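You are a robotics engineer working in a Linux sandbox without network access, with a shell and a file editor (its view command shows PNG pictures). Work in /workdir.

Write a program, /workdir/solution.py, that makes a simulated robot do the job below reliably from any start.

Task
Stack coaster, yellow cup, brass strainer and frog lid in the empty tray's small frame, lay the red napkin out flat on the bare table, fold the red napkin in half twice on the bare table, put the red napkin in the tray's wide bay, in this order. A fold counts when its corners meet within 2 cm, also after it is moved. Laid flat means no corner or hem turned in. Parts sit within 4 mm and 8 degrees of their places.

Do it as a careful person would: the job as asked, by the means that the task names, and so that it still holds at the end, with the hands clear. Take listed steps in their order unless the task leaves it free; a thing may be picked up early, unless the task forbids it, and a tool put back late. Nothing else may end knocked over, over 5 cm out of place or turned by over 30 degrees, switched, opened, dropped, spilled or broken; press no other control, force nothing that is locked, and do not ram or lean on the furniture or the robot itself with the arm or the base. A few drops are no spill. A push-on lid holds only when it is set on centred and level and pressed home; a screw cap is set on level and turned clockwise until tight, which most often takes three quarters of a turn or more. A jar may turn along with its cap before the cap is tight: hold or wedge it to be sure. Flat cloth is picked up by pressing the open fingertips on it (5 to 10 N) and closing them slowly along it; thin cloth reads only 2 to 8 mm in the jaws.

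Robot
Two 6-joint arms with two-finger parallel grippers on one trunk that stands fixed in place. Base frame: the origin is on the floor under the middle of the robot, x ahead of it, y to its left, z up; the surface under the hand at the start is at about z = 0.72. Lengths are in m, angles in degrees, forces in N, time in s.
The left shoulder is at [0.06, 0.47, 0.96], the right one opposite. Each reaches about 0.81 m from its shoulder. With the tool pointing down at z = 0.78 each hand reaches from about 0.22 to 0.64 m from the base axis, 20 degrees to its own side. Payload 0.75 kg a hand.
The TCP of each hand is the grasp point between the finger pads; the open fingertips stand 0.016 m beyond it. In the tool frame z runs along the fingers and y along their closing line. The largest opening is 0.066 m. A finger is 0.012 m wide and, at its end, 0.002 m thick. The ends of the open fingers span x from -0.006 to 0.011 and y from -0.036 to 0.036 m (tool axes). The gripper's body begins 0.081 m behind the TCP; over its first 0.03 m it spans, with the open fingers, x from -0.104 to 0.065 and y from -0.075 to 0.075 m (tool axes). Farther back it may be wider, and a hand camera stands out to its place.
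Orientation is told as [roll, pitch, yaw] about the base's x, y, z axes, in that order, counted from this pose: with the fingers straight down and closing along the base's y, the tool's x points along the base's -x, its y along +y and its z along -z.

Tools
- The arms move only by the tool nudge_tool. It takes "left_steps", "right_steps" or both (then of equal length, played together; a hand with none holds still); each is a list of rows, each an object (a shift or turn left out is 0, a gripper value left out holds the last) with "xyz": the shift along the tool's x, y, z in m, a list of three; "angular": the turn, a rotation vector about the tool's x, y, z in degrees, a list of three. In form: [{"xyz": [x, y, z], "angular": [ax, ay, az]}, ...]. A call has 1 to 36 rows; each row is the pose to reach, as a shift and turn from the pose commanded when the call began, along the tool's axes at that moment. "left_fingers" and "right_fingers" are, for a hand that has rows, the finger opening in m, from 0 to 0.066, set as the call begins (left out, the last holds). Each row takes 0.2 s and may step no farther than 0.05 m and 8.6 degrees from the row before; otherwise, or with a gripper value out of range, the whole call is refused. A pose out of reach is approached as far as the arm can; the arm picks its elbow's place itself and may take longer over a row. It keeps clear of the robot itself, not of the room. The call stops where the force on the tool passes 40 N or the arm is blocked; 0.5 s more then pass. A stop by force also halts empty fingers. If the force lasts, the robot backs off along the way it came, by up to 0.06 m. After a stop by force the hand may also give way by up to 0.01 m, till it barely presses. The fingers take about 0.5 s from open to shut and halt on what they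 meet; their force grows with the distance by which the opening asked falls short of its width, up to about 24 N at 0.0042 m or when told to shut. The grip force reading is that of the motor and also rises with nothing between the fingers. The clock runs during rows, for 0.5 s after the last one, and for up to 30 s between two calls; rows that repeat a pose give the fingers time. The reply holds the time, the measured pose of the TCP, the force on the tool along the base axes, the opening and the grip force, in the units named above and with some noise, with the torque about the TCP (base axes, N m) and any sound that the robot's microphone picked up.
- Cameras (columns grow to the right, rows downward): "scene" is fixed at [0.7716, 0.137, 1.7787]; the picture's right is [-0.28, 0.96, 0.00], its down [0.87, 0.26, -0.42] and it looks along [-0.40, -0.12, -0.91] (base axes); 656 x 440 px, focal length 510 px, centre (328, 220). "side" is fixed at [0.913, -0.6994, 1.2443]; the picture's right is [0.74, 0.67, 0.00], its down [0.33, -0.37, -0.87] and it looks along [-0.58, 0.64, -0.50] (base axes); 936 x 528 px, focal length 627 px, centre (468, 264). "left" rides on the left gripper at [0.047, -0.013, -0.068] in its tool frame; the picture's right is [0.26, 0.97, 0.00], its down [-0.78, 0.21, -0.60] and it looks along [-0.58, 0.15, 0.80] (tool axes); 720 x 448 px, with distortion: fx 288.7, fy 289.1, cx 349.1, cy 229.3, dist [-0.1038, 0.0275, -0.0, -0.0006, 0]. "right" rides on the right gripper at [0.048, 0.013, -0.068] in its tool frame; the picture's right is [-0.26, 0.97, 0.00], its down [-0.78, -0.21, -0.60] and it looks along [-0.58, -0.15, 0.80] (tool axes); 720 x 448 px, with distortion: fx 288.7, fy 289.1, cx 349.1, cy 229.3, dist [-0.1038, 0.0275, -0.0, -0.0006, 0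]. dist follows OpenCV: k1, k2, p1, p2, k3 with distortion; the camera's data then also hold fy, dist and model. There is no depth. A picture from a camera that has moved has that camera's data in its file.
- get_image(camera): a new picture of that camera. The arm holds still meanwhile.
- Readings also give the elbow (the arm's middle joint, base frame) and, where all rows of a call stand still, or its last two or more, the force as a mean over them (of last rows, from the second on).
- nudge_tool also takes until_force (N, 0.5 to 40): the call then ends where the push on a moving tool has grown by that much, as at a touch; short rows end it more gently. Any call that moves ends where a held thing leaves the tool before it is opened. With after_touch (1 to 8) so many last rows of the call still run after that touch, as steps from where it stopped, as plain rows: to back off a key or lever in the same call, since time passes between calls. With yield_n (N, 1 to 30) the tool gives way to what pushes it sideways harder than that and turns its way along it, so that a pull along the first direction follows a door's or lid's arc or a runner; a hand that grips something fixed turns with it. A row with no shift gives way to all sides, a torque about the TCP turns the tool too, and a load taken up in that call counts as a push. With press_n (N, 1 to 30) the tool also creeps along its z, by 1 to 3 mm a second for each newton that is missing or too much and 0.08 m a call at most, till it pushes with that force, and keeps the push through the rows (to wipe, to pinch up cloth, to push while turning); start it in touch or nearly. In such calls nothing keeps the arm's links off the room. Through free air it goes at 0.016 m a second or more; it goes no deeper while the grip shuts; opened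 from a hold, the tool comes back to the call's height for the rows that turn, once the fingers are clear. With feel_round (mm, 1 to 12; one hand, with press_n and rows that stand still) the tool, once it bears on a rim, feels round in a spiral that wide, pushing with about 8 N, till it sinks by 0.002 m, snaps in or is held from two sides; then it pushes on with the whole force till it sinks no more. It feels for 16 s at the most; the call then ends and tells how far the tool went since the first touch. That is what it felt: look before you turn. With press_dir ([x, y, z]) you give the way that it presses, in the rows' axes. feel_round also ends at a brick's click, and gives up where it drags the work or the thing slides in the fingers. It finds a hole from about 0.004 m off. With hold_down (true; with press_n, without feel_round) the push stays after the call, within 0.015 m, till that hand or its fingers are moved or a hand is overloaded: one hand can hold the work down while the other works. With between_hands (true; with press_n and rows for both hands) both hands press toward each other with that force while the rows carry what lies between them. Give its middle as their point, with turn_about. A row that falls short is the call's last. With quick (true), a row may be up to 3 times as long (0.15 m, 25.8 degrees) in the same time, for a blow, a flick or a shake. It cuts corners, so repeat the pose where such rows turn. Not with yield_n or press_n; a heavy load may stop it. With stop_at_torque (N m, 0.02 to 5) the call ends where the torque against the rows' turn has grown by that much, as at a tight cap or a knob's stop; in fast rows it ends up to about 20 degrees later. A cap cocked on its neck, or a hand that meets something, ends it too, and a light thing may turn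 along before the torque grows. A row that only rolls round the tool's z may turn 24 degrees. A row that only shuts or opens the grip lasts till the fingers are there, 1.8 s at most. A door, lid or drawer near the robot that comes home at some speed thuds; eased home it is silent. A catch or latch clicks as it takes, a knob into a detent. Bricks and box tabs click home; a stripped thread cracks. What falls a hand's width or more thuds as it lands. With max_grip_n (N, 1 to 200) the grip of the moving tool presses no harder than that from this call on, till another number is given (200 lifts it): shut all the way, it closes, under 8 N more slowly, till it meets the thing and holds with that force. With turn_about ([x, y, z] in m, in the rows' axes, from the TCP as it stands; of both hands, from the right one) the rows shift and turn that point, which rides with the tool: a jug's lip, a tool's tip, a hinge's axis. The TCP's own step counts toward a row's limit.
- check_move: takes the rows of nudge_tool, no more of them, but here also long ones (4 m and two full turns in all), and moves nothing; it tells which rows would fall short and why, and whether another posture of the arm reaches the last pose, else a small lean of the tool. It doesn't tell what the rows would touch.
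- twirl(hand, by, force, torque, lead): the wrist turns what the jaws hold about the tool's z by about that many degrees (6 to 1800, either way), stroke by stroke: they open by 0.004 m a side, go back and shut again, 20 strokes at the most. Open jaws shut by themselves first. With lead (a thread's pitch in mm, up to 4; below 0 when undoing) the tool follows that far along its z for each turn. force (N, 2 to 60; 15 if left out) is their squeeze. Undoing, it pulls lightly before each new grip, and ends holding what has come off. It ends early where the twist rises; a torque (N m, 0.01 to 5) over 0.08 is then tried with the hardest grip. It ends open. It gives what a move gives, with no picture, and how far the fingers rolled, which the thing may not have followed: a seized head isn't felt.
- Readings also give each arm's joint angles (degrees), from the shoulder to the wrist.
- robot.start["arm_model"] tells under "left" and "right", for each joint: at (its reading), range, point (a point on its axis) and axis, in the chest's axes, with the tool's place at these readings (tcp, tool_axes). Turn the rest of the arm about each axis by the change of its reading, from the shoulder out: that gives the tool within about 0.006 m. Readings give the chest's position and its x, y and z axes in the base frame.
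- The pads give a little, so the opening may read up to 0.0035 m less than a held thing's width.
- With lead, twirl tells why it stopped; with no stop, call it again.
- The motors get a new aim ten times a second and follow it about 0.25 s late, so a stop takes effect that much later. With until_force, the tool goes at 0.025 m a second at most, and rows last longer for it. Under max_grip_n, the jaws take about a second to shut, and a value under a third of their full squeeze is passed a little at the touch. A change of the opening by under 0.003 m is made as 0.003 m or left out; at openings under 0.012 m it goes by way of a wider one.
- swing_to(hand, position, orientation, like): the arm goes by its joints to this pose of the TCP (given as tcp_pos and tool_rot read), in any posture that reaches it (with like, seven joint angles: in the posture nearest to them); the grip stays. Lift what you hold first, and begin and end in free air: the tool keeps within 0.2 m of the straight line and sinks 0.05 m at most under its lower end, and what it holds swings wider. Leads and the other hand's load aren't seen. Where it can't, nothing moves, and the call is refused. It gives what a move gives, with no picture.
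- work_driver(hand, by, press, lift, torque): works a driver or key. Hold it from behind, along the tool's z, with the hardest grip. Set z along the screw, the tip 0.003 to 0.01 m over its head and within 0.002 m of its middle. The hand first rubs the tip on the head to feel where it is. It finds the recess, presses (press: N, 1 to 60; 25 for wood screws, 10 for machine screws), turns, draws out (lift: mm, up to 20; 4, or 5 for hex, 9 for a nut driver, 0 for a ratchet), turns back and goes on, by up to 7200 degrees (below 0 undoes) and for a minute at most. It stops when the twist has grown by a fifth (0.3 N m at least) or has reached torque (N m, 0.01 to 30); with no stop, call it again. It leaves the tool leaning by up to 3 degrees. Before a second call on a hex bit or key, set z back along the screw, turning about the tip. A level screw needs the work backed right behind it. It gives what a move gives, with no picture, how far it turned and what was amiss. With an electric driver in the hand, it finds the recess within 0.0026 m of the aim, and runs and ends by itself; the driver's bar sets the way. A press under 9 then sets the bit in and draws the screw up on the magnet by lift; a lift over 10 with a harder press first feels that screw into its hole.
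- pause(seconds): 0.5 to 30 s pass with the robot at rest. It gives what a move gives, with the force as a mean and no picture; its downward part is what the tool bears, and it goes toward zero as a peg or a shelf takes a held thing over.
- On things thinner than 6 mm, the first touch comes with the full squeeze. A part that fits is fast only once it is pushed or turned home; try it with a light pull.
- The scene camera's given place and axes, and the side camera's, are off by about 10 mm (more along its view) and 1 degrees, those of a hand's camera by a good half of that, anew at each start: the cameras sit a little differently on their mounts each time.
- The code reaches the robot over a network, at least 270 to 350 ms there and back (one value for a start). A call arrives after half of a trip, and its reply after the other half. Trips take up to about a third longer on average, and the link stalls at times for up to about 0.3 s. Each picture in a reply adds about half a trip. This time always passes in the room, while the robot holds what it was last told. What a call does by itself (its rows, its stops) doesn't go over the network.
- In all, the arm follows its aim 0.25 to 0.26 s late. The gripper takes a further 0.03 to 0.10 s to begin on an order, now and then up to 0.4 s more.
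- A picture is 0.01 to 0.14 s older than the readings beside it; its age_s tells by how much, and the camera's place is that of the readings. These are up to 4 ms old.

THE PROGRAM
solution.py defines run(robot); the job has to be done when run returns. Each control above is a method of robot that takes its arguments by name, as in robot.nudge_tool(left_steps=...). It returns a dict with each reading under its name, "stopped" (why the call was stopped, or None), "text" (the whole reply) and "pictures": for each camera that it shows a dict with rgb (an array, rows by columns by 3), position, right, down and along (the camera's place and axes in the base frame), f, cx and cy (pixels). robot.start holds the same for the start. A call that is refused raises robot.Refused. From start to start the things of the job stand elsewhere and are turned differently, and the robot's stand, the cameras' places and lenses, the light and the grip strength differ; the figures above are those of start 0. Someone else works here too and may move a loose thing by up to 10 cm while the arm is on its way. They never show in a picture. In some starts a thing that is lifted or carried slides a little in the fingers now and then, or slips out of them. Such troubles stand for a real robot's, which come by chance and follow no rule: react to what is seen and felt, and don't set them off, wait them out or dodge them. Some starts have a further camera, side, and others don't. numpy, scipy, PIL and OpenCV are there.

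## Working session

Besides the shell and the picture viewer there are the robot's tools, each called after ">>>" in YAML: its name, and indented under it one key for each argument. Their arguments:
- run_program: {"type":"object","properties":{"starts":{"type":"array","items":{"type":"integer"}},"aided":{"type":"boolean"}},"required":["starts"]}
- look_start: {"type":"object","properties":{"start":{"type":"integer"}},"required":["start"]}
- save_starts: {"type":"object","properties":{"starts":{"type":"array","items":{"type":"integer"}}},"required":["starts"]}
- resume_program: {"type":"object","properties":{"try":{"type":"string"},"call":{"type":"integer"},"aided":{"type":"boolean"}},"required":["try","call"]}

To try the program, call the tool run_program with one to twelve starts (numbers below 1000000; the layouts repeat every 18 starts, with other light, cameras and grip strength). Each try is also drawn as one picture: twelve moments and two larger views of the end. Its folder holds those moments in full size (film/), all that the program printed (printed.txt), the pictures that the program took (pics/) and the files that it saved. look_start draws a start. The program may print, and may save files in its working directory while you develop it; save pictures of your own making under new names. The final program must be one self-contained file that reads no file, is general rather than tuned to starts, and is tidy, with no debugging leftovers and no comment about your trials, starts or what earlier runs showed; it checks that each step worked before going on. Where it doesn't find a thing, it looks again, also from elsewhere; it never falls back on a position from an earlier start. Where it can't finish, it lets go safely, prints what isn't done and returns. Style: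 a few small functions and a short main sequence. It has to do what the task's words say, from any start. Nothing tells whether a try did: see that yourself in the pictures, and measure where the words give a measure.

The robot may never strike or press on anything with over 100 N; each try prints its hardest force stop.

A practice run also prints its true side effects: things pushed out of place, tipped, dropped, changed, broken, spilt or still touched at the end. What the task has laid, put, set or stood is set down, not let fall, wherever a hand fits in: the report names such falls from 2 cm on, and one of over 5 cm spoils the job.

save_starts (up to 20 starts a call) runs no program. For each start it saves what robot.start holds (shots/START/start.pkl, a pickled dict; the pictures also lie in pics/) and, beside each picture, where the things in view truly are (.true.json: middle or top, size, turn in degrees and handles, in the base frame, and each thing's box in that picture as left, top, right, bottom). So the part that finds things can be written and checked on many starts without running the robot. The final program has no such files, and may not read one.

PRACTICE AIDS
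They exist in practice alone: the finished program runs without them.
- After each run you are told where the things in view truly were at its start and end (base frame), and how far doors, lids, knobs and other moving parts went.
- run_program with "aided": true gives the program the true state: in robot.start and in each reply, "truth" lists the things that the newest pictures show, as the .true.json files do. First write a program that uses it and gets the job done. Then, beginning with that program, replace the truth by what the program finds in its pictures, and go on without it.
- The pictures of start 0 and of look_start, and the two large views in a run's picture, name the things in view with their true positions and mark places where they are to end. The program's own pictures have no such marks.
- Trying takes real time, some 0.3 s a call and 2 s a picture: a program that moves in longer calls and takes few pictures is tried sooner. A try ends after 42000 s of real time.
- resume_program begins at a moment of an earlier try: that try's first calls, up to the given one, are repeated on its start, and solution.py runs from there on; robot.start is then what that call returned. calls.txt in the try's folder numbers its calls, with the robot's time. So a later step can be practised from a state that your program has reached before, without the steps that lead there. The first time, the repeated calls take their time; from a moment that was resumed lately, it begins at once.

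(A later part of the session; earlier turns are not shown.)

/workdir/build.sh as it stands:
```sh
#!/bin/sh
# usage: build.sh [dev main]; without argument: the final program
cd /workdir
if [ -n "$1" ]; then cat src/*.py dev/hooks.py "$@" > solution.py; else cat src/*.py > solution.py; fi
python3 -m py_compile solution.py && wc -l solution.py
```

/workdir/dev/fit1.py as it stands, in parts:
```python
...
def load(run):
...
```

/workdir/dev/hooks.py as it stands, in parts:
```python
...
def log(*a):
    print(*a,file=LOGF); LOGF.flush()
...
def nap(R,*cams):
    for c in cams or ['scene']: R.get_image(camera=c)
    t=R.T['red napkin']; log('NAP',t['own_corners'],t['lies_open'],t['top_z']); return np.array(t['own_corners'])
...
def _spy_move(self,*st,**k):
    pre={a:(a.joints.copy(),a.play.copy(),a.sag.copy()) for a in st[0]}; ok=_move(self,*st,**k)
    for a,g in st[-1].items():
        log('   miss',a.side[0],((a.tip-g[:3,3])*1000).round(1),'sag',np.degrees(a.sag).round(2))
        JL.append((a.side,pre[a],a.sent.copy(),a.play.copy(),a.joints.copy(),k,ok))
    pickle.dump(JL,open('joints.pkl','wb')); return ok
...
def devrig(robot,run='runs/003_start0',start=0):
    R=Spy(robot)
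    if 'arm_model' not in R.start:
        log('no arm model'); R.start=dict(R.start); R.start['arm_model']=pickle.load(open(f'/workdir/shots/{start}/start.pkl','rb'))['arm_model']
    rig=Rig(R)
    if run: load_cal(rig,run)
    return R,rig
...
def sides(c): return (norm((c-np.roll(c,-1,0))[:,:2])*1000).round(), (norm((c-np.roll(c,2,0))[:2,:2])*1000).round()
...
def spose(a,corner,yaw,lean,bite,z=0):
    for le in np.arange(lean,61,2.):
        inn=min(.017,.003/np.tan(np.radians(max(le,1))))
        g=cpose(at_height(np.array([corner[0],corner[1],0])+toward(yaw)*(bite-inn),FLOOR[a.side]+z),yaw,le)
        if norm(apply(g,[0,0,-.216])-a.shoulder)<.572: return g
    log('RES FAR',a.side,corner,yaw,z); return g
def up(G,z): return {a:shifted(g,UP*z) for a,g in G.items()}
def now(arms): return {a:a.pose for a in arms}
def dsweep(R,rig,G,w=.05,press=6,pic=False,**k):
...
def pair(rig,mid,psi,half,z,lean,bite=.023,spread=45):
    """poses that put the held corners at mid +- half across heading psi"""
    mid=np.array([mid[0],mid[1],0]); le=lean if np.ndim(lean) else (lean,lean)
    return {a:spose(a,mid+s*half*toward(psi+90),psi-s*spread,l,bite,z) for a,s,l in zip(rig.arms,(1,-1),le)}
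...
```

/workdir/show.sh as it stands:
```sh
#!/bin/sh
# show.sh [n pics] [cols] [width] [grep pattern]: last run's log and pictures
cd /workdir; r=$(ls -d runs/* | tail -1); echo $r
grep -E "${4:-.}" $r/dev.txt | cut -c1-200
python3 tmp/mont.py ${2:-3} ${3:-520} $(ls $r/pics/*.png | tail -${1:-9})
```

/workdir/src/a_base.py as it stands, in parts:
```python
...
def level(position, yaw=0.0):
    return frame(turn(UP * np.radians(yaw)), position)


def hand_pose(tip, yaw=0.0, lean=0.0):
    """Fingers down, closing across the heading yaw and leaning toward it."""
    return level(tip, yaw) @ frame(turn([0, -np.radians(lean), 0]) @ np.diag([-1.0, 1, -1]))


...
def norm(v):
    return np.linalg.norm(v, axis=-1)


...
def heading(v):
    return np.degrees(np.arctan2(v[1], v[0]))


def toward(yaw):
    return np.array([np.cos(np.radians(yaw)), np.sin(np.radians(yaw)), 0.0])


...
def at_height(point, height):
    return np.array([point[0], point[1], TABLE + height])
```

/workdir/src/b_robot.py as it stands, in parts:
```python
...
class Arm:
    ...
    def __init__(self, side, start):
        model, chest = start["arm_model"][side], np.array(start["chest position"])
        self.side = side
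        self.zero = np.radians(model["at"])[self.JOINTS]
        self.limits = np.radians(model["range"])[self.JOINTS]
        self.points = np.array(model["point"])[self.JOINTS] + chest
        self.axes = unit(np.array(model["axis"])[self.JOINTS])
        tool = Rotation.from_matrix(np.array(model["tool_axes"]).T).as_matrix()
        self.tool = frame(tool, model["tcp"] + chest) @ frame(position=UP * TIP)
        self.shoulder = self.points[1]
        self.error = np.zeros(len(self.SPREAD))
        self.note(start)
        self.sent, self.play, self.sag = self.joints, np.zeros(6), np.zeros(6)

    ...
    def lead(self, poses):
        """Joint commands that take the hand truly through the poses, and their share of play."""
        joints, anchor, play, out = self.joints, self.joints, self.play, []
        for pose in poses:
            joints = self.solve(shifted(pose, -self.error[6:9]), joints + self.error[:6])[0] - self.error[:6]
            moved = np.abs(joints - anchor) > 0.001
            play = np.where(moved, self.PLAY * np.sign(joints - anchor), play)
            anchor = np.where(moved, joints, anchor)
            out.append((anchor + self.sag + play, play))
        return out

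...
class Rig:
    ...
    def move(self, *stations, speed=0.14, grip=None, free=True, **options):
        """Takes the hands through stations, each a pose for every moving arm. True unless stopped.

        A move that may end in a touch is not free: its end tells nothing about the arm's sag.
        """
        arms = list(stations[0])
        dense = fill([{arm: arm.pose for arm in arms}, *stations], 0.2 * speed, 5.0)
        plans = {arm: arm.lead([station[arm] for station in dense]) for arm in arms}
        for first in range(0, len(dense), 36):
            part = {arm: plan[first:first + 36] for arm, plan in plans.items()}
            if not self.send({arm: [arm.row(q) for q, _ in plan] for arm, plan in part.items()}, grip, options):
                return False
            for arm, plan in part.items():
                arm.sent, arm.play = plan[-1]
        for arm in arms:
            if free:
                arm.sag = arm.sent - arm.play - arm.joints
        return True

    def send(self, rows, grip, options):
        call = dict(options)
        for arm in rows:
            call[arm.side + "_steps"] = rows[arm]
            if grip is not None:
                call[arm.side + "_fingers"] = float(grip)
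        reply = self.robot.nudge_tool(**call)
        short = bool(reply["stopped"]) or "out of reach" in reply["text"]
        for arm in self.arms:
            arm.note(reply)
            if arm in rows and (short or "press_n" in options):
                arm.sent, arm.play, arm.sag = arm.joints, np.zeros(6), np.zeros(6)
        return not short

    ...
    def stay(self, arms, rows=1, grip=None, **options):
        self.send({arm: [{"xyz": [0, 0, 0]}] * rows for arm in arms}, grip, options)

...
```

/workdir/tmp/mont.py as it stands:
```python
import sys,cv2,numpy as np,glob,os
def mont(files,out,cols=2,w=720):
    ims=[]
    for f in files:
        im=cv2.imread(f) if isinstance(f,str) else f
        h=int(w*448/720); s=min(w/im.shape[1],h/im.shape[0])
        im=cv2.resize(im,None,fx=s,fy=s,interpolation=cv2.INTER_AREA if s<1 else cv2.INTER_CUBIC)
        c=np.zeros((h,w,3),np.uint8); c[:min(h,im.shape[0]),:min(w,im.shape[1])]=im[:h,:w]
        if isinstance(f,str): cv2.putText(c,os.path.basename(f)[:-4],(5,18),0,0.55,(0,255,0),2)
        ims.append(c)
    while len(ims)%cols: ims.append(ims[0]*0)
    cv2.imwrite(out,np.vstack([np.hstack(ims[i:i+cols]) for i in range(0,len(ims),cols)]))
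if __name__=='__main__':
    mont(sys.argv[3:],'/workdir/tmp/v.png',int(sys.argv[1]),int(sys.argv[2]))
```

```bash
cd /workdir && ./show.sh 10 3 560 'RES|miss|NAP|rror'; tail -5 runs/049*/printed.txt
```

```text
runs/049_start0
NAP [[0.566, 0.159, 0.732], [0.305, 0.141, 0.721], [0.315, -0.127, 0.721], [0.581, -0.113, 0.731]] 0.95 0.734
   miss l [ 0.8 -0.3  5.2] sag [ 0.2   0.83 -0.24 -0.6  -0.14  0.65]
   miss r [1.9 0.1 6.7] sag [ 0.17  1.05 -0.32  0.11 -0.06  0.04]
   miss l [-0.2 -2.7  1.7] sag [ 0.2   0.83 -0.24 -0.6  -0.14  0.65]
   miss r [-0.3  3.1  0.5] sag [ 0.17  1.05 -0.32  0.11 -0.06  0.04]
RES sweep left [-0. -3.  1.] [-1. -4. -2.] [-4. -8. -2.] w 0.0016
RES sweep right [ 0.  4. -1.] [ 0.  4. -1.] [ 1.  5. -1.] w 0.0016
   miss l [ 4.2  5.3 -7.4] sag [ 0.77 -0.93 -0.19  0.36  0.81  0.07]
   miss r [-2.8  0.1 -7.2] sag [-0.28 -1.08  0.22 -0.1   0.15  0.45]
   miss l [-4.8  0.3  1.4] sag [ 0.73 -0.15 -1.18 -0.19  0.86 -0.11]
   miss r [-1.3 -2.1 -0.4] sag [-0.42 -0.43 -0.98  0.08  0.6   0.22]
NAP [[0.475, 0.184, 0.783], [0.441, 0.181, 1.015], [0.272, 0.005, 1.018], [0.289, -0.013, 0.776]] 0.19 1.03
   miss l [ 1.8 -1.9 -2.3] sag [ 0.62 -1.29  0.72  0.34  0.13 -0.05]
   miss r [4.4 0.3 0.2] sag [ 0.03 -0.97  0.03 -0.18  0.11  0.56]
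NAP [[0.524, 0.136, 0.721], [0.558, 0.057, 0.842], [0.381, -0.103, 0.848], [0.312, -0.032, 0.721]] 0.51 0.865
   miss l [-3.7 -2.5 -4. ] sag [ 0.29 -1.81  0.95  0.12 -0.16 -0.42]
   miss r [-1.4  1.   0.6] sag [-0.36 -0.88 -0.08  0.41  0.17 -0.16]
NAP [[0.524, 0.136, 0.721], [0.506, 0.116, 0.789], [0.329, -0.056, 0.799], [0.312, -0.032, 0.721]] 0.48 0.81
RES free (array([0.524, 0.136, 0.721]), array([ 0.312, -0.032,  0.721])) -51.60483549675397 0.27049584100314744
   miss l [3.3 3.2 4.5] sag [ 0.67 -0.98  0.14  0.18  0.42 -0.25]
   miss r [ 1.1 -1.5  0.5] sag [-0.19 -0.75 -0.21  0.44  0.11 -0.19]
   miss l [-2.7 -3.1 -1.1] sag [ 0.29 -1.28  0.54  0.16  0.05 -0.18]
   miss r [-0.6  1.4  0. ] sag [-0.2  -0.94  0.22  0.03 -0.2   0.27]
NAP [[0.523, 0.139, 0.721], [0.523, 0.117, 0.737], [0.325, -0.033, 0.742], [0.311, -0.032, 0.721]] 0.48 0.753
RES held [array([ 17., -14.,  16.]), array([ 9., 10., 21.])]
   miss l [-1.4  1.9 -4.1] sag [ 0.34 -1.43  0.03  0.22  0.27 -0.26]
   miss r [-2.4 -0.9 -5.1] sag [-0.43 -1.3  -0.2   0.19  0.23 -0.04]
NAP [[0.523, 0.139, 0.721], [0.528, 0.12, 0.731], [0.321, -0.023, 0.735], [0.311, -0.032, 0.721]] 0.48 0.751
RES err [array([18., -8., 10.]), array([-1., 13., 14.])] (array([ 20., 252.,  13., 272.]), array([259., 265.]))
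   miss l [-0.1 -0.2  2.3] sag [ 0.11 -1.05 -0.25  0.85  0.45 -0.65]
   miss r [0.8 0.5 4.1] sag [-0.12 -0.47 -0.35 -0.39  0.42  0.28]
NAP [[0.523, 0.139, 0.721], [0.528, 0.12, 0.731], [0.321, -0.023, 0.735], [0.311, -0.032, 0.721]] 0.48 0.751
```

View /workdir/tmp/v.png

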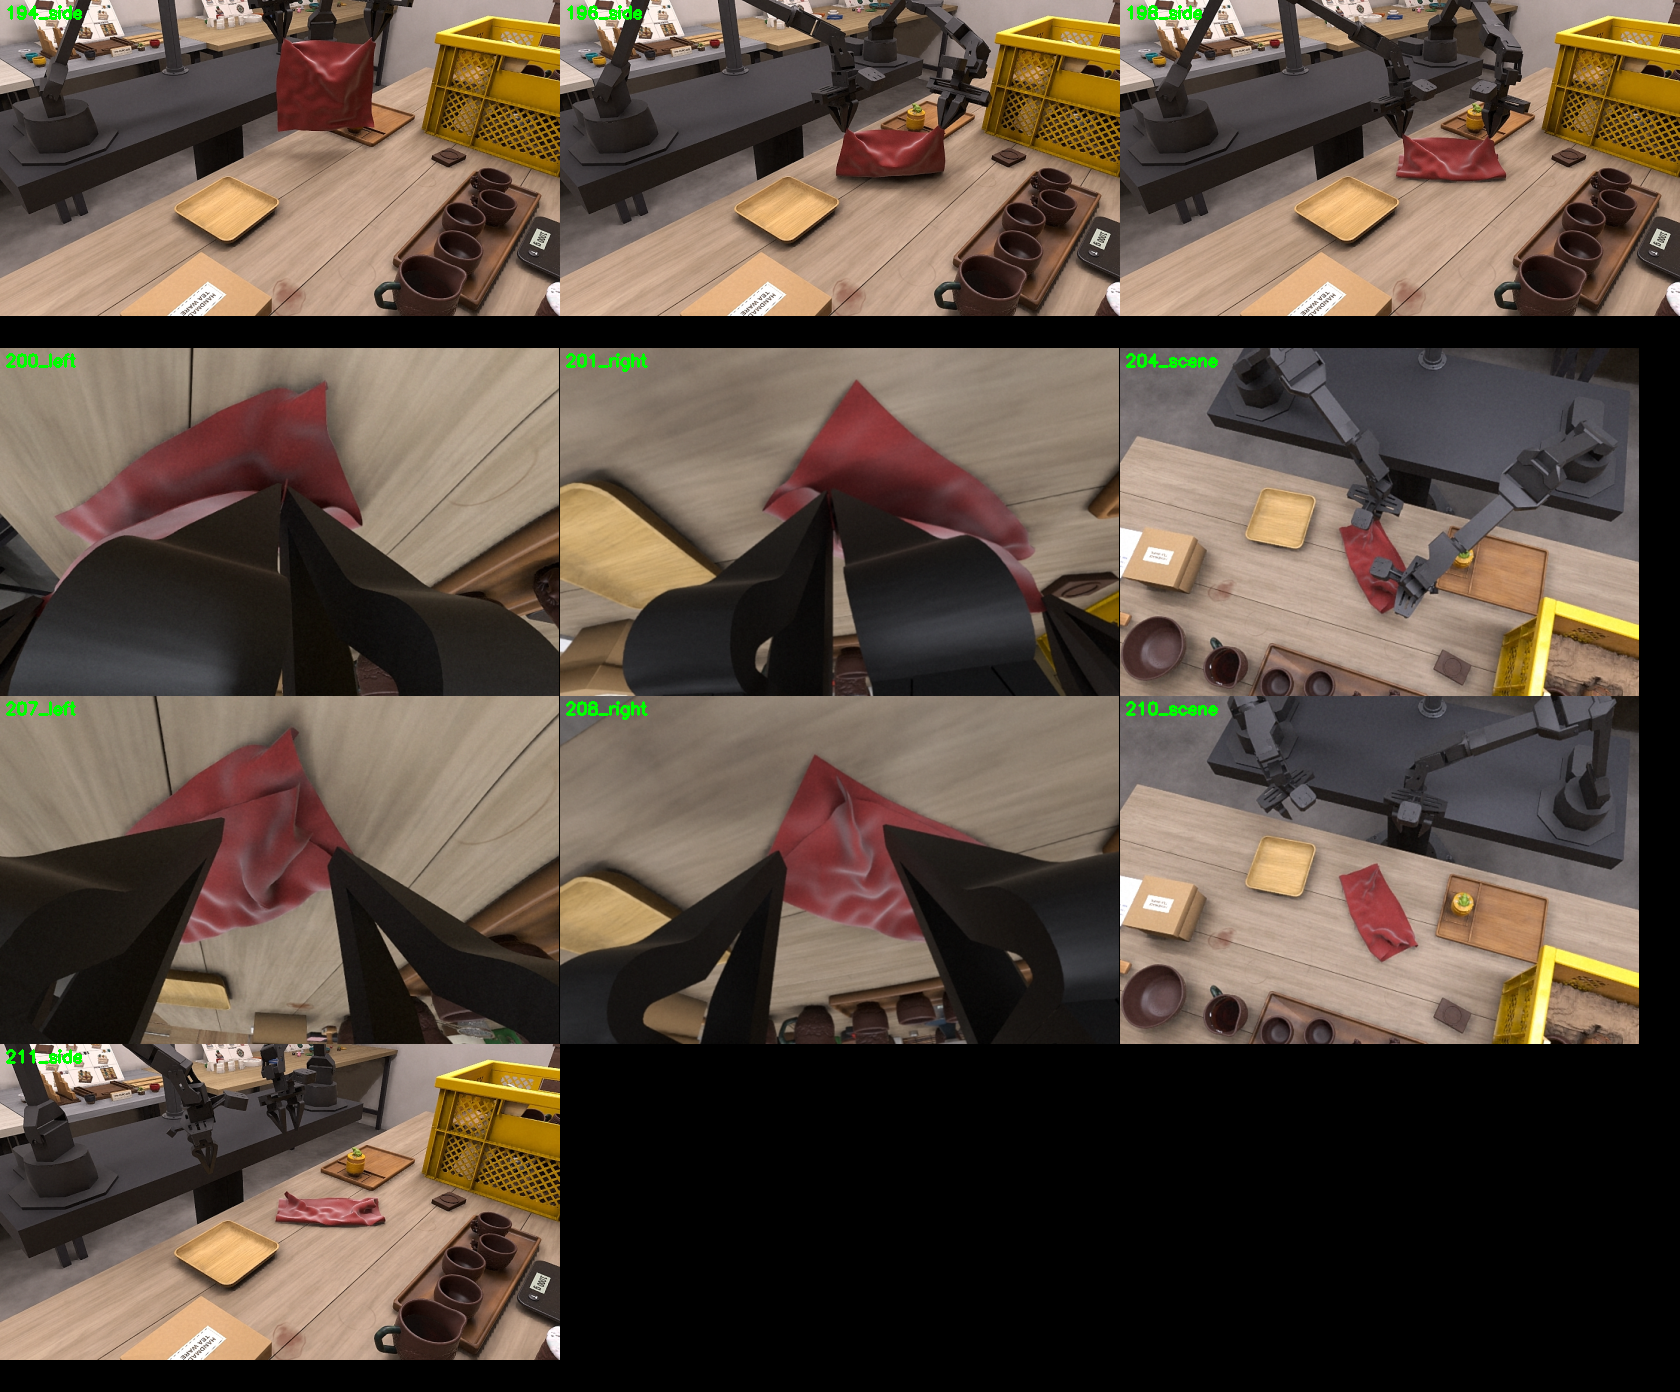

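```bash
cd /workdir && python3 - <<'E'
import pickle,numpy as np
np.set_printoptions(precision=2,suppress=True,linewidth=220,floatmode='fixed',sign=' ')
J=pickle.load(open('runs/049_start0/joints.pkl','rb'))
for s in('left','right'):
  for side,pre,sent,play,j,k,ok in J:
    if side==s: print(s[0],'moved',np.degrees(j-pre[0]),'lag',np.degrees(sent-j),'sign',np.sign(play).astype(int),k.get('speed'))
E
grep -E '^#' runs/049_start0/dev.txt | grep -v pic | cut -c1-250
```

```text
l moved [-1.72  3.47  0.85  1.97 -5.00 -3.26] lag [-0.05  1.53  0.21 -0.80 -0.44  0.90] sign [-1  1  1 -1 -1  1] None
l moved [ 0.38  3.91 -0.72 -0.63 -2.94  0.74] lag [ 0.28  1.63 -0.40 -1.09 -0.62  1.15] sign [ 1  1 -1 -1 -1  1] 0.05
l moved [-1.33 -3.98 -2.28  0.15  6.87 -0.17] lag [ 0.52 -1.63 -0.64  0.56  1.11 -0.18] sign [-1 -1 -1  1  1 -1] None
l moved [-19.06  -8.91 -40.37  11.95  53.37 -66.98] lag [ 0.48  0.55 -1.63  0.01  1.16 -0.36] sign [-1  1 -1  1  1 -1] None
l moved [ -4.50  34.58 -19.79  30.63 -24.86 -20.15] lag [ 0.37 -0.59  0.27  0.54 -0.17 -0.30] sign [-1  1 -1  1 -1 -1] 0.1
l moved [  6.55  -3.95   9.76 -30.37   4.65  18.99] lag [ 0.54 -2.51  1.40 -0.08 -0.46 -0.17] sign [ 1 -1  1 -1 -1  1] 0.08
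l moved [ -3.03   5.74  -6.17   6.58  -1.68 -12.10] lag [ 0.42 -0.28 -0.31  0.38  0.12 -0.50] sign [-1  1 -1  1 -1 -1] 0.06
l moved [ 1.87  2.73  0.07 -5.86  0.21  3.17] lag [ 0.54 -0.58  0.99 -0.04 -0.25  0.07] sign [ 1  1  1 -1 -1  1] 0.04
l moved [-0.05 -4.62 -0.06 -0.44  5.02  1.04] lag [ 0.59 -2.13 -0.42  0.02  0.57 -0.01] sign [ 1 -1 -1 -1  1  1] 0.08
l moved [ 35.79 -32.64  40.81 -31.82  -9.95 146.27] lag [ 0.36 -0.35 -0.70  0.65  0.75 -0.40] sign [ 1  1 -1 -1  1  1] None
r moved [-1.65  4.88 -2.61  1.50 -3.48 -2.91] lag [-0.08  1.75  0.13 -0.09 -0.36  0.29] sign [-1  1  1 -1 -1  1] None
r moved [ 0.36  4.14 -0.56  0.10 -3.41  0.20] lag [ 0.17  1.72 -0.66 -0.36  0.07  0.47] sign [ 1  1 -1 -1 -1  1] 0.05
r moved [ 0.55 -5.56  1.30  0.44  5.69 -0.81] lag [-0.03 -1.78  0.67  0.10  0.45  0.20] sign [ 1 -1  1  1  1 -1] None
r moved [ 16.32   0.85 -54.84 -12.32  57.84  58.56] lag [-0.17  0.27 -1.43 -0.12  0.90  0.47] sign [ 1  1 -1 -1  1  1] None
r moved [-20.03  -0.58  33.44   6.25 -33.47 -14.21] lag [-0.22 -0.27  0.48 -0.38 -0.19  0.31] sign [-1  1  1 -1 -1 -1] 0.1
r moved [ 8.67  6.15 -0.10 -2.32 -4.85 10.39] lag [-0.11 -0.18 -0.53  0.21 -0.13  0.09] sign [ 1  1 -1 -1 -1  1] 0.08
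r moved [ 0.31  5.99 -4.70 -0.19  0.07  7.34] lag [ 0.06 -0.05 -0.66  0.24  0.41  0.06] sign [ 1  1 -1 -1  1  1] 0.06
r moved [ 1.26  3.89 -1.69 -0.01 -1.97  1.24] lag [ 0.05 -0.24 -0.23 -0.17 -0.50  0.52] sign [ 1  1 -1 -1 -1  1] 0.04
r moved [ 0.23 -5.06 -0.24  0.73  5.54 -1.18] lag [-0.18 -2.00 -0.65  0.39  0.53 -0.29] sign [ 1 -1 -1  1  1 -1] 0.08
r moved [-21.48 -45.06  48.31  16.23 -10.13 -96.91] lag [-0.37 -1.17  0.10 -0.19  0.72  0.03] sign [-1 -1  1  1  1 -1] None
#2 t=234.6 rt=30 3 {'left_fingers': 0.05, 'right_fingers': 0.05} l:[0.3193, 0.1336, 0.7671][-2.1, -10.5, -41.7] F[0.5, -1.3, 2.7] w0.05 r:[0.3241, -0.1148, 0.7662][2.4, -11.8, 39.8] F[0.1, 0.2, 4.1] w0.0505  
#3 t=236.3 rt=33 3 {} l:[0.3188, 0.1313, 0.7427][-1.8, -10.3, -41.9] F[-3.4, 5.5, 4.4] w0.05 r:[0.3221, -0.1123, 0.7389][2.5, -11.6, 39.9] F[-5.0, -6.6, 2.9] w0.0505  
#4 t=237.7 rt=35 3 {'press_n': 6, 'press_dir': [0.17685121648792393, 0.0025280500129882307, 0.9842343502387395]} l:[0.3184, 0.1305, 0.74][-1.8, -10.4, -42.5] F[-8.2, 11.8, 20.0] w0.0497  ['left_mean force: [-5.66, 8.26, 11.72]', 'right_mean force: [-
#5 t=239.9 rt=41 2 {'press_n': 6, 'press_dir': [0.17826961084644144, 0.002790738160310573, 0.9839777221203633], 'left_fingers': 0.0} l:[0.3147, 0.1259, 0.7399][-1.8, -10.5, -42.7] F[-7.0, 6.9, 11.8] w0.0016  ['left_mean force: [-7.84, 7.09, 14.9]', '
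#6 t=241.4 rt=45 3 {'press_n': 6, 'press_dir': [0.18004405434096446, -0.0041754259682246, 0.983649685769508]} r:[0.3228, -0.111, 0.7384][2.5, -11.5, 39.7] F[-6.7, -9.5, 17.9] w0.0508  ['left_mean force: [-6.53, 5.3, 9.57]', 'right_mean force: [-5.51,
#7 t=247.4 rt=64 2 {'press_n': 6, 'press_dir': [0.18017527008162224, -0.004029178813066282, 0.9836262693569681], 'right_fingers': 0.0} r:[0.3236, -0.1103, 0.7386][2.5, -11.8, 39.6] F[-3.7, -6.0, 8.2] w0.0016  ['left_mean force: [-6.34, 5.61, 11.9]', 
#8 t=248.7 rt=67 2 {} l:[0.3274, 0.1258, 0.7746][-1.6, -9.8, -41.5] F[-0.6, -0.3, -5.7] w0.0016 r:[0.3144, -0.1151, 0.7723][2.2, -10.4, 40.6] F[5.9, 6.9, -6.1] w0.0016  
#9 t=253.0 rt=81 17 {} l:[0.4399, 0.1737, 1.0352][-1.7, -12.8, -88.8] F[-9.5, 5.6, -3.8] w0.0016 r:[0.2746, 0.0103, 1.0265][2.7, -14.4, -2.9] F[-4.4, -13.3, -6.1] w0.0016  
#11 t=257.2 rt=93 14 {} l:[0.5621, 0.0609, 0.8681][-0.7, -42.2, -88.8] F[-13.7, 6.3, 2.1] w0.0016 r:[0.3873, -0.0994, 0.8579][3.0, -8.9, -4.6] F[0.9, 1.6, 4.0] w0.0016  
#13 t=260.2 rt=102 8 {} l:[0.5077, 0.1077, 0.8106][-1.9, -12.1, -87.9] F[13.1, -9.3, -3.0] w0.0016 r:[0.3342, -0.0533, 0.8078][2.7, -9.2, -4.4] F[-4.6, -7.7, 2.4] w0.0016  
#17 t=263.2 rt=111 3 {} l:[0.5349, 0.1034, 0.7908][-0.2, -18.6, -94.5] F[-12.1, 7.4, 2.4] w0.0016 r:[0.3385, -0.0416, 0.7773][2.5, -8.5, -11.2] F[-4.3, -9.2, 3.2] w0.0016  
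#18 t=265.1 rt=115 5 {} l:[0.523, 0.1092, 0.7576][-1.1, -12.3, -95.1] F[-0.9, 1.1, 2.8] w0.0016 r:[0.3306, -0.0313, 0.7508][2.5, -8.2, -10.9] F[-5.2, -8.0, 3.6] w0.0016  
#20 t=267.4 rt=120 1 {'left_fingers': 0.045, 'right_fingers': 0.045} l:[0.5218, 0.1103, 0.7555][-1.3, -12.1, -95.1] F[-1.1, 0.4, 2.0] w0.0454 r:[0.3315, -0.0297, 0.7509][3.0, -8.5, -11.2] F[-4.6, -9.0, 2.9] w0.0456  ['left_mean force: [-0.5, 0.47, 1.
#21 t=269.0 rt=122 4 {} l:[0.5199, 0.1121, 0.8014][-1.7, -11.9, -95.1] F[3.3, -2.5, -6.1] w0.0454 r:[0.3291, -0.0298, 0.7958][2.7, -8.4, -10.9] F[0.6, -0.5, -5.5] w0.0456  
#24 t=275.4 rt=128 22 {} l:[0.2748, 0.054, 0.8986][-1.4, -18.4, 2.2] F[-3.2, 6.7, -0.5] w0.0454 r:[0.2982, -0.2478, 0.8992][1.9, -12.9, 54.8] F[5.2, 5.1, -1.7] w0.0456  
```

```bash
cd /workdir && python3 - <<'E'
s=open('src/b_robot.py').read()
s=s.replace("self.sent, self.play, self.sag = self.joints, np.zeros(6), np.zeros(6)","self.sent, self.play = self.joints, np.zeros(6)")
s=s.replace("anchor + self.sag + play","anchor + play")
s=s.replace("arm.sag = arm.sent - arm.play - arm.joints","arm.sent = arm.joints + arm.play")
s=s.replace("""            if arm in rows and (short or "press_n" in options):
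                arm.sent, arm.play, arm.sag = arm.joints, np.zeros(6), np.zeros(6)""","""            if arm in rows and (short or "press_n" in options):
                arm.sent = arm.joints + arm.play""")
s=s.replace("A move that may end in a touch is not free: its end tells nothing about the arm's sag.","What a free move misses, the next one makes up for; not so where a touch may hold it back.")
open('src/b_robot.py','w').write(s)
h=open('dev/hooks.py').read()
h=h.replace(",a.sag.copy())",")").replace(",'sag',np.degrees(a.sag).round(2)","")
open('dev/hooks.py','w').write(h)
E
cat > dev/x4.py <<'E'
def span(rig): return norm(rig.left.tip-rig.right.tip)
def run(robot):
    R,rig=devrig(robot); L,A=rig.arms
    c=nap(R)
    if not dsweep(R,rig,{L:spose(L,c[1],-45,10,.023),A:spose(A,c[2],45,10,.023)}): return
    log('RES span',span(rig))
    rig.move(pair(rig,[.31,0],0,.128,.04,10)); rig.move(pair(rig,[.31,0],0,.128,.07,10));log('RES span',span(rig))
    rig.move(pair(rig,[.31,0],0,.146,.10,10),free=False); log('RES span',span(rig)); H=span(rig)/2+.012
    psi=-45; mid=np.array([.372,.068,0]); P=lambda s,z:pair(rig,mid+toward(psi)*s,psi,H,z,(28,10))
    mv=lambda *s,**k:(rig.move(*s,free=False,**k),log('RES span',span(rig)))
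    mv(pair(rig,[.33,0],0,H,.18,10),pair(rig,[.34,.04],-20,H,.29,10),P(-.04,.29)); nap(R,'side')
    mv(P(-.02,.245),P(.05,.22),P(.09,.17),P(.115,.12),speed=.1); c=nap(R,'side')
    mv(P(.075,.105),P(.05,.07),speed=.08); c=nap(R,'side')
    T=(c[0],c[3]); mid=(T[0]+T[1])/2*[1,1,0]; psi=heading(T[0]-T[1])-90; log('RES free',T,psi,norm(T[0]-T[1]))
    E=lambda c:[((c[i]-c[j])@level([0,0,0],psi)[:3,:3]*1000).round() for i,j in((1,0),(2,3))]
    mv(P(.016,.04),speed=.06); mv(P(.004,.014),speed=.04); log('RES held',E(nap(R,'left','right')))
    rig.stay(rig.arms,1,.045); rig.move(up(now(rig.arms),.05),speed=.08); c=nap(R,'left','right'); log('RES err',E(c),sides(c))
    rig.move(up(now(rig.arms),.05),{L:hand_pose([.28,.05,.88],0,20),A:hand_pose([.30,-.25,.88],60,10)}); c=nap(R,'scene','side')
E
./build.sh dev/x4.py
```

```text
412 solution.py
```

>>> resume_program:
  try: "043_start0"
  call: 149
  aided: true

```text
start 0: the program ran to its end; ended at 273 s after 27 calls; force stops 0; side effects: cup lotus was pushed out of place; dish frog was pushed out of place; cup carved was pushed out of place; picture: runs/050_start0/film.png
truly, at the start (base frame, m): wooden coaster middle [0.597, 0.286, 0.728], turned 164.0 degrees; yellow guest cup middle [0.587, 0.156, 0.745], turned 103.0 degrees; brass strainer middle [0.428, 0.124, 0.736], turned 94.0 degrees; frog lid middle [0.366, 0.035, 0.737], turned -45.0 degrees; red napkin middle [0.399, -0.296, 0.738], its own corners [[0.318, -0.228, 0.749], [0.323, -0.365, 0.748], [0.481, -0.365, 0.725], [0.466, -0.215, 0.73]], 31% lying open; bare table top [0.493, 0.04, 0.72], turned -90.0 degrees; tray's wide bay top [0.385, 0.364, 0.726], turned -90.0 degrees; guest tray middle [0.385, 0.32, 0.728],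 turned -90.0 degrees; bamboo dish middle [0.401, -0.297, 0.731], turned -86.0 degrees; spare wooden slat middle [0.692, 0.385, 0.886], turned -90.0 degrees; white-rimmed tasting cup middle [0.795, 0.153, 0.754], turned -160.0 degrees
truly, at the end (base frame, m): wooden coaster middle [0.665, 0.268, 0.728], turned 167.0 degrees; yellow guest cup middle [0.387, 0.229, 0.751], turned 134.0 degrees; brass strainer middle [0.387, 0.229, 0.77], turned 136.0 degrees; frog lid middle [0.387, 0.228, 0.797], turned 10.0 degrees; red napkin middle [0.447, 0.004, 0.726], its own corners [[0.526, 0.121, 0.721], [0.532, 0.104, 0.724], [0.308, -0.019, 0.731], [0.304, -0.031, 0.721]], 45% lying open; bare table top [0.493, 0.04, 0.72], turned -90.0 degrees; tray's wide bay top [0.385, 0.364, 0.726], turned -90.0 degrees; bamboo dish middle [0.402, -0.297, 0.731], turned -86.0 degrees; guest tray middle [0.385, 0.32, 0.728], turned -90.0 degrees; box lid middle [0.62, -0.53, 0.806], turned -85.0 degrees; gift box middle [0.62, -0.53, 0.768], turned -85.0 degrees
truly, parts that move: tea scale tare button slides from 0 (shut) to 2 (open) mm: -0 at the start, -0 to -0 on the way, -0 at the end
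```

```bash
cd /workdir && ./show.sh 9 3 560 'RES|miss|rror'; tail -5 runs/050*/printed.txt
```

```text
runs/050_start0
   miss l [ 0.8 -0.3  5.2]
   miss r [1.9 0.1 6.7]
   miss l [-0.2 -2.5  1.9]
   miss r [-0.2  2.5  0.8]
RES sweep left [-0. -2.  1.] [-0. -3. -2.] [-5. -9. -2.] w 0.0016
RES sweep right [ 0.  3. -0.] [ 0.  4. -1.] [ 1.  5. -1.] w 0.0014
RES span 0.2308000864266766
   miss l [ 4.8  6.3 -5. ]
   miss r [-3.5 -2.3 -2.8]
   miss l [-0.7  1.4  0.6]
   miss r [ 1.9 -3.6 -0.4]
RES span 0.2372800435657181
   miss l [-4.4 -9.3  3.8]
   miss r [-4.7 10.1  4. ]
RES span 0.24883897113617376
   miss l [-2.7 -0.5 -1.3]
   miss r [-2.2  0.7  1. ]
RES span 0.24076622531359868
   miss l [-0.1 -1.6 -0.9]
   miss r [0.3 2.4 1.5]
RES span 0.2383816721631335
   miss l [-3.5 -0.5 -6.9]
   miss r [0.4 2.5 1.6]
RES span 0.2371660811288185
RES free (array([0.526, 0.121, 0.721]), array([ 0.305, -0.031,  0.721])) -55.480475518704694 0.26822565127146214
   miss l [-4.  -1.3 -1.4]
   miss r [0.9 1.4 0.8]
RES span 0.23638182200440438
   miss l [-2.6 -2.7 -2. ]
   miss r [1.1 2.7 0.5]
RES span 0.2358753657226855
RES held [array([ 17., -11.,  15.]), array([ 4.,  2., 22.])]
   miss l [-1.9  1.6 -6.3]
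   miss r [-1.8  2.2 -1.9]
RES err [array([17., -5.,  3.]), array([-8., 10., 10.])] (array([ 18., 256.,  13., 269.]), array([259., 265.]))
   miss l [ 0.3 -1.5  2.4]
   miss r [-1.6 -0.7  3.4]
```

View /workdir/tmp/v.png

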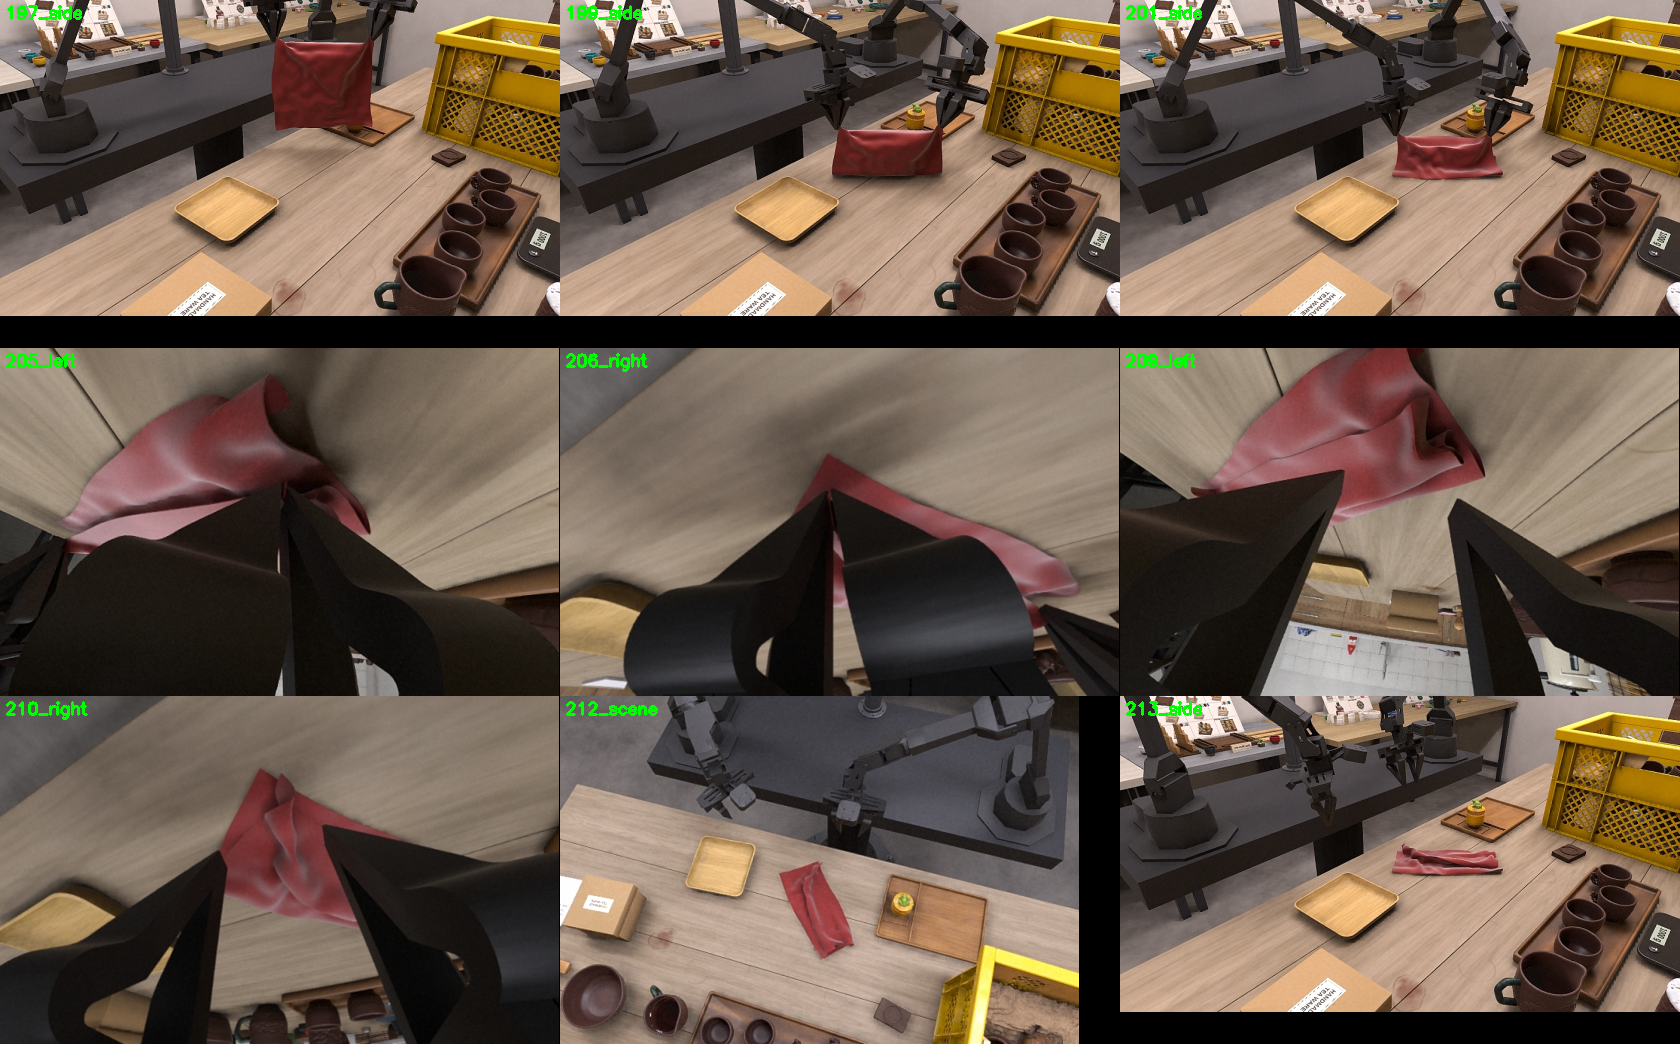

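```bash
cd /workdir
cat > dev/x4.py <<'E'
def span(rig): return norm(rig.left.tip-rig.right.tip)
def tips(rig,mid,psi,half,z,lean,spread=45):
    return {a:hand_pose(at_height(np.array([*mid[:2],0])+s*half*toward(psi+90),z+FLOOR[a.side]),psi-s*spread,lean) for a,s in zip(rig.arms,(1,-1))}
def run(robot):
    R,rig=devrig(robot); L,A=rig.arms
    c=nap(R)
    if not dsweep(R,rig,{L:spose(L,c[1],-45,10,.023),A:spose(A,c[2],45,10,.023)}): return
    m0=(L.tip+A.tip)/2; T=(c[0],c[3]); mid=(T[0]+T[1])/2*[1,1,0]; psi=heading(T[0]-T[1])-90; H=.120
    m1=mid-toward(psi)*.022; P=lambda f,z,l:tips(rig,m0+(m1-m0)*f,psi,H,z,l)
    E=lambda c:[((c[i]-c[j])@level([0,0,0],psi)[:3,:3]*1000).round() for i,j in((1,0),(2,3))]
    rig.move(P(.1,.04,10)); rig.move(P(.3,.08,10),P(.55,.09,10),speed=.1,free=False); nap(R,'side')
    rig.move(P(.8,.06,15),P(.93,.035,20),speed=.08,free=False); nap(R,'side')
    rig.move(P(1,.025,20),speed=.04,free=False); log('RES held',E(nap(R,'left','right')),span(rig))
    rig.stay(rig.arms,1,.045); rig.move(up(now(rig.arms),.05),speed=.08); c=nap(R,'left','right','side'); log('RES err',E(c),sides(c))
E
./build.sh dev/x4.py
```

```text
408 solution.py
```

>>> resume_program:
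  try: "043_start0"
  call: 149
  aided: true

```text
start 0: the program ran to its end; ended at 257 s after 20 calls; force stops 0; side effects: cup lotus was pushed out of place; dish frog was pushed out of place; cup carved was pushed out of place; picture: runs/051_start0/film.png
truly, at the start (base frame, m): wooden coaster middle [0.597, 0.286, 0.728], turned 164.0 degrees; yellow guest cup middle [0.587, 0.156, 0.745], turned 103.0 degrees; brass strainer middle [0.428, 0.124, 0.736], turned 94.0 degrees; frog lid middle [0.366, 0.035, 0.737], turned -45.0 degrees; red napkin middle [0.399, -0.296, 0.738], its own corners [[0.318, -0.228, 0.749], [0.323, -0.365, 0.748], [0.481, -0.365, 0.725], [0.466, -0.215, 0.73]], 31% lying open; bare table top [0.493, 0.04, 0.72], turned -90.0 degrees; tray's wide bay top [0.385, 0.364, 0.726], turned -90.0 degrees; guest tray middle [0.385, 0.32, 0.728], turned -90.0 degrees; bamboo dish middle [0.401, -0.297, 0.731], turned -86.0 degrees; spare wooden slat middle [0.692, 0.385, 0.886], turned -90.0 degrees; white-rimmed tasting cup middle [0.795, 0.153, 0.754], turned -160.0 degrees
truly, at the end (base frame, m): wooden coaster middle [0.665, 0.268, 0.728], turned 167.0 degrees; yellow guest cup middle [0.387, 0.229, 0.751], turned 134.0 degrees; frog lid middle [0.387, 0.228, 0.797], turned 10.0 degrees; red napkin middle [0.525, 0.021, 0.724], its own corners [[0.571, 0.161, 0.727], [0.533, 0.151, 0.725], [0.547, -0.106, 0.73], [0.579, -0.112, 0.723]], 44% lying open; bare table top [0.493, 0.04, 0.72], turned -90.0 degrees; tray's wide bay top [0.385, 0.364, 0.726], turned -90.0 degrees; guest tray middle [0.385, 0.32, 0.728], turned -90.0 degrees; bamboo dish middle [0.402, -0.297, 0.731], turned -86.0 degrees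; white-rimmed tasting cup middle [0.795, 0.153, 0.754], turned -160.0 degrees; moss-glazed tasting cup middle [0.799, -0.031, 0.754], turned 150.0 degrees; black tasting cup middle [0.824, -0.13, 0.756], turned 125.0 degrees; spare wooden slat middle [0.688, 0.399, 0.885], turned -92.0 degrees; wooden tea tray middle [0.815, 0.015, 0.73], turned -91.0 degrees; tea serving jug middle [0.813, -0.269, 0.764], turned -130.0 degrees; pitted tasting cup middle [0.827, 0.057, 0.756], turned 175.0 degrees; white tea cup middle [0.697, 0.472, 0.872], turned 143.0 degrees
```

```bash
cd /workdir && ./show.sh 7 3 560 'RES|NAP|rror'; tail -5 runs/051*/printed.txt
```

```text
runs/051_start0
NAP [[0.566, 0.159, 0.732], [0.305, 0.141, 0.721], [0.315, -0.127, 0.721], [0.581, -0.113, 0.731]] 0.95 0.734
RES sweep left [-0. -2.  1.] [-0. -3. -2.] [ -5. -10.  -2.] w 0.0016
RES sweep right [ 0.  3. -1.] [ 0.  3. -1.] [ 0.  5. -1.] w 0.0014
NAP [[0.571, 0.161, 0.728], [0.433, 0.142, 0.812], [0.441, -0.118, 0.815], [0.577, -0.112, 0.73]] 0.53 0.825
NAP [[0.571, 0.161, 0.728], [0.522, 0.148, 0.753], [0.527, -0.112, 0.756], [0.577, -0.112, 0.73]] 0.43 0.77
NAP [[0.571, 0.161, 0.729], [0.534, 0.15, 0.743], [0.542, -0.11, 0.745], [0.578, -0.112, 0.729]] 0.43 0.759
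RES held [array([-38.,  -9.,  14.]), array([-36.,   4.,  16.])] 0.2403258613109664
NAP [[0.571, 0.161, 0.727], [0.533, 0.151, 0.725], [0.547, -0.106, 0.73], [0.579, -0.112, 0.723]] 0.44 0.74
RES err [array([-38.,  -8.,  -2.]), array([-32.,   8.,   7.])] (array([ 39., 257.,  33., 273.]), array([268., 267.]))
```

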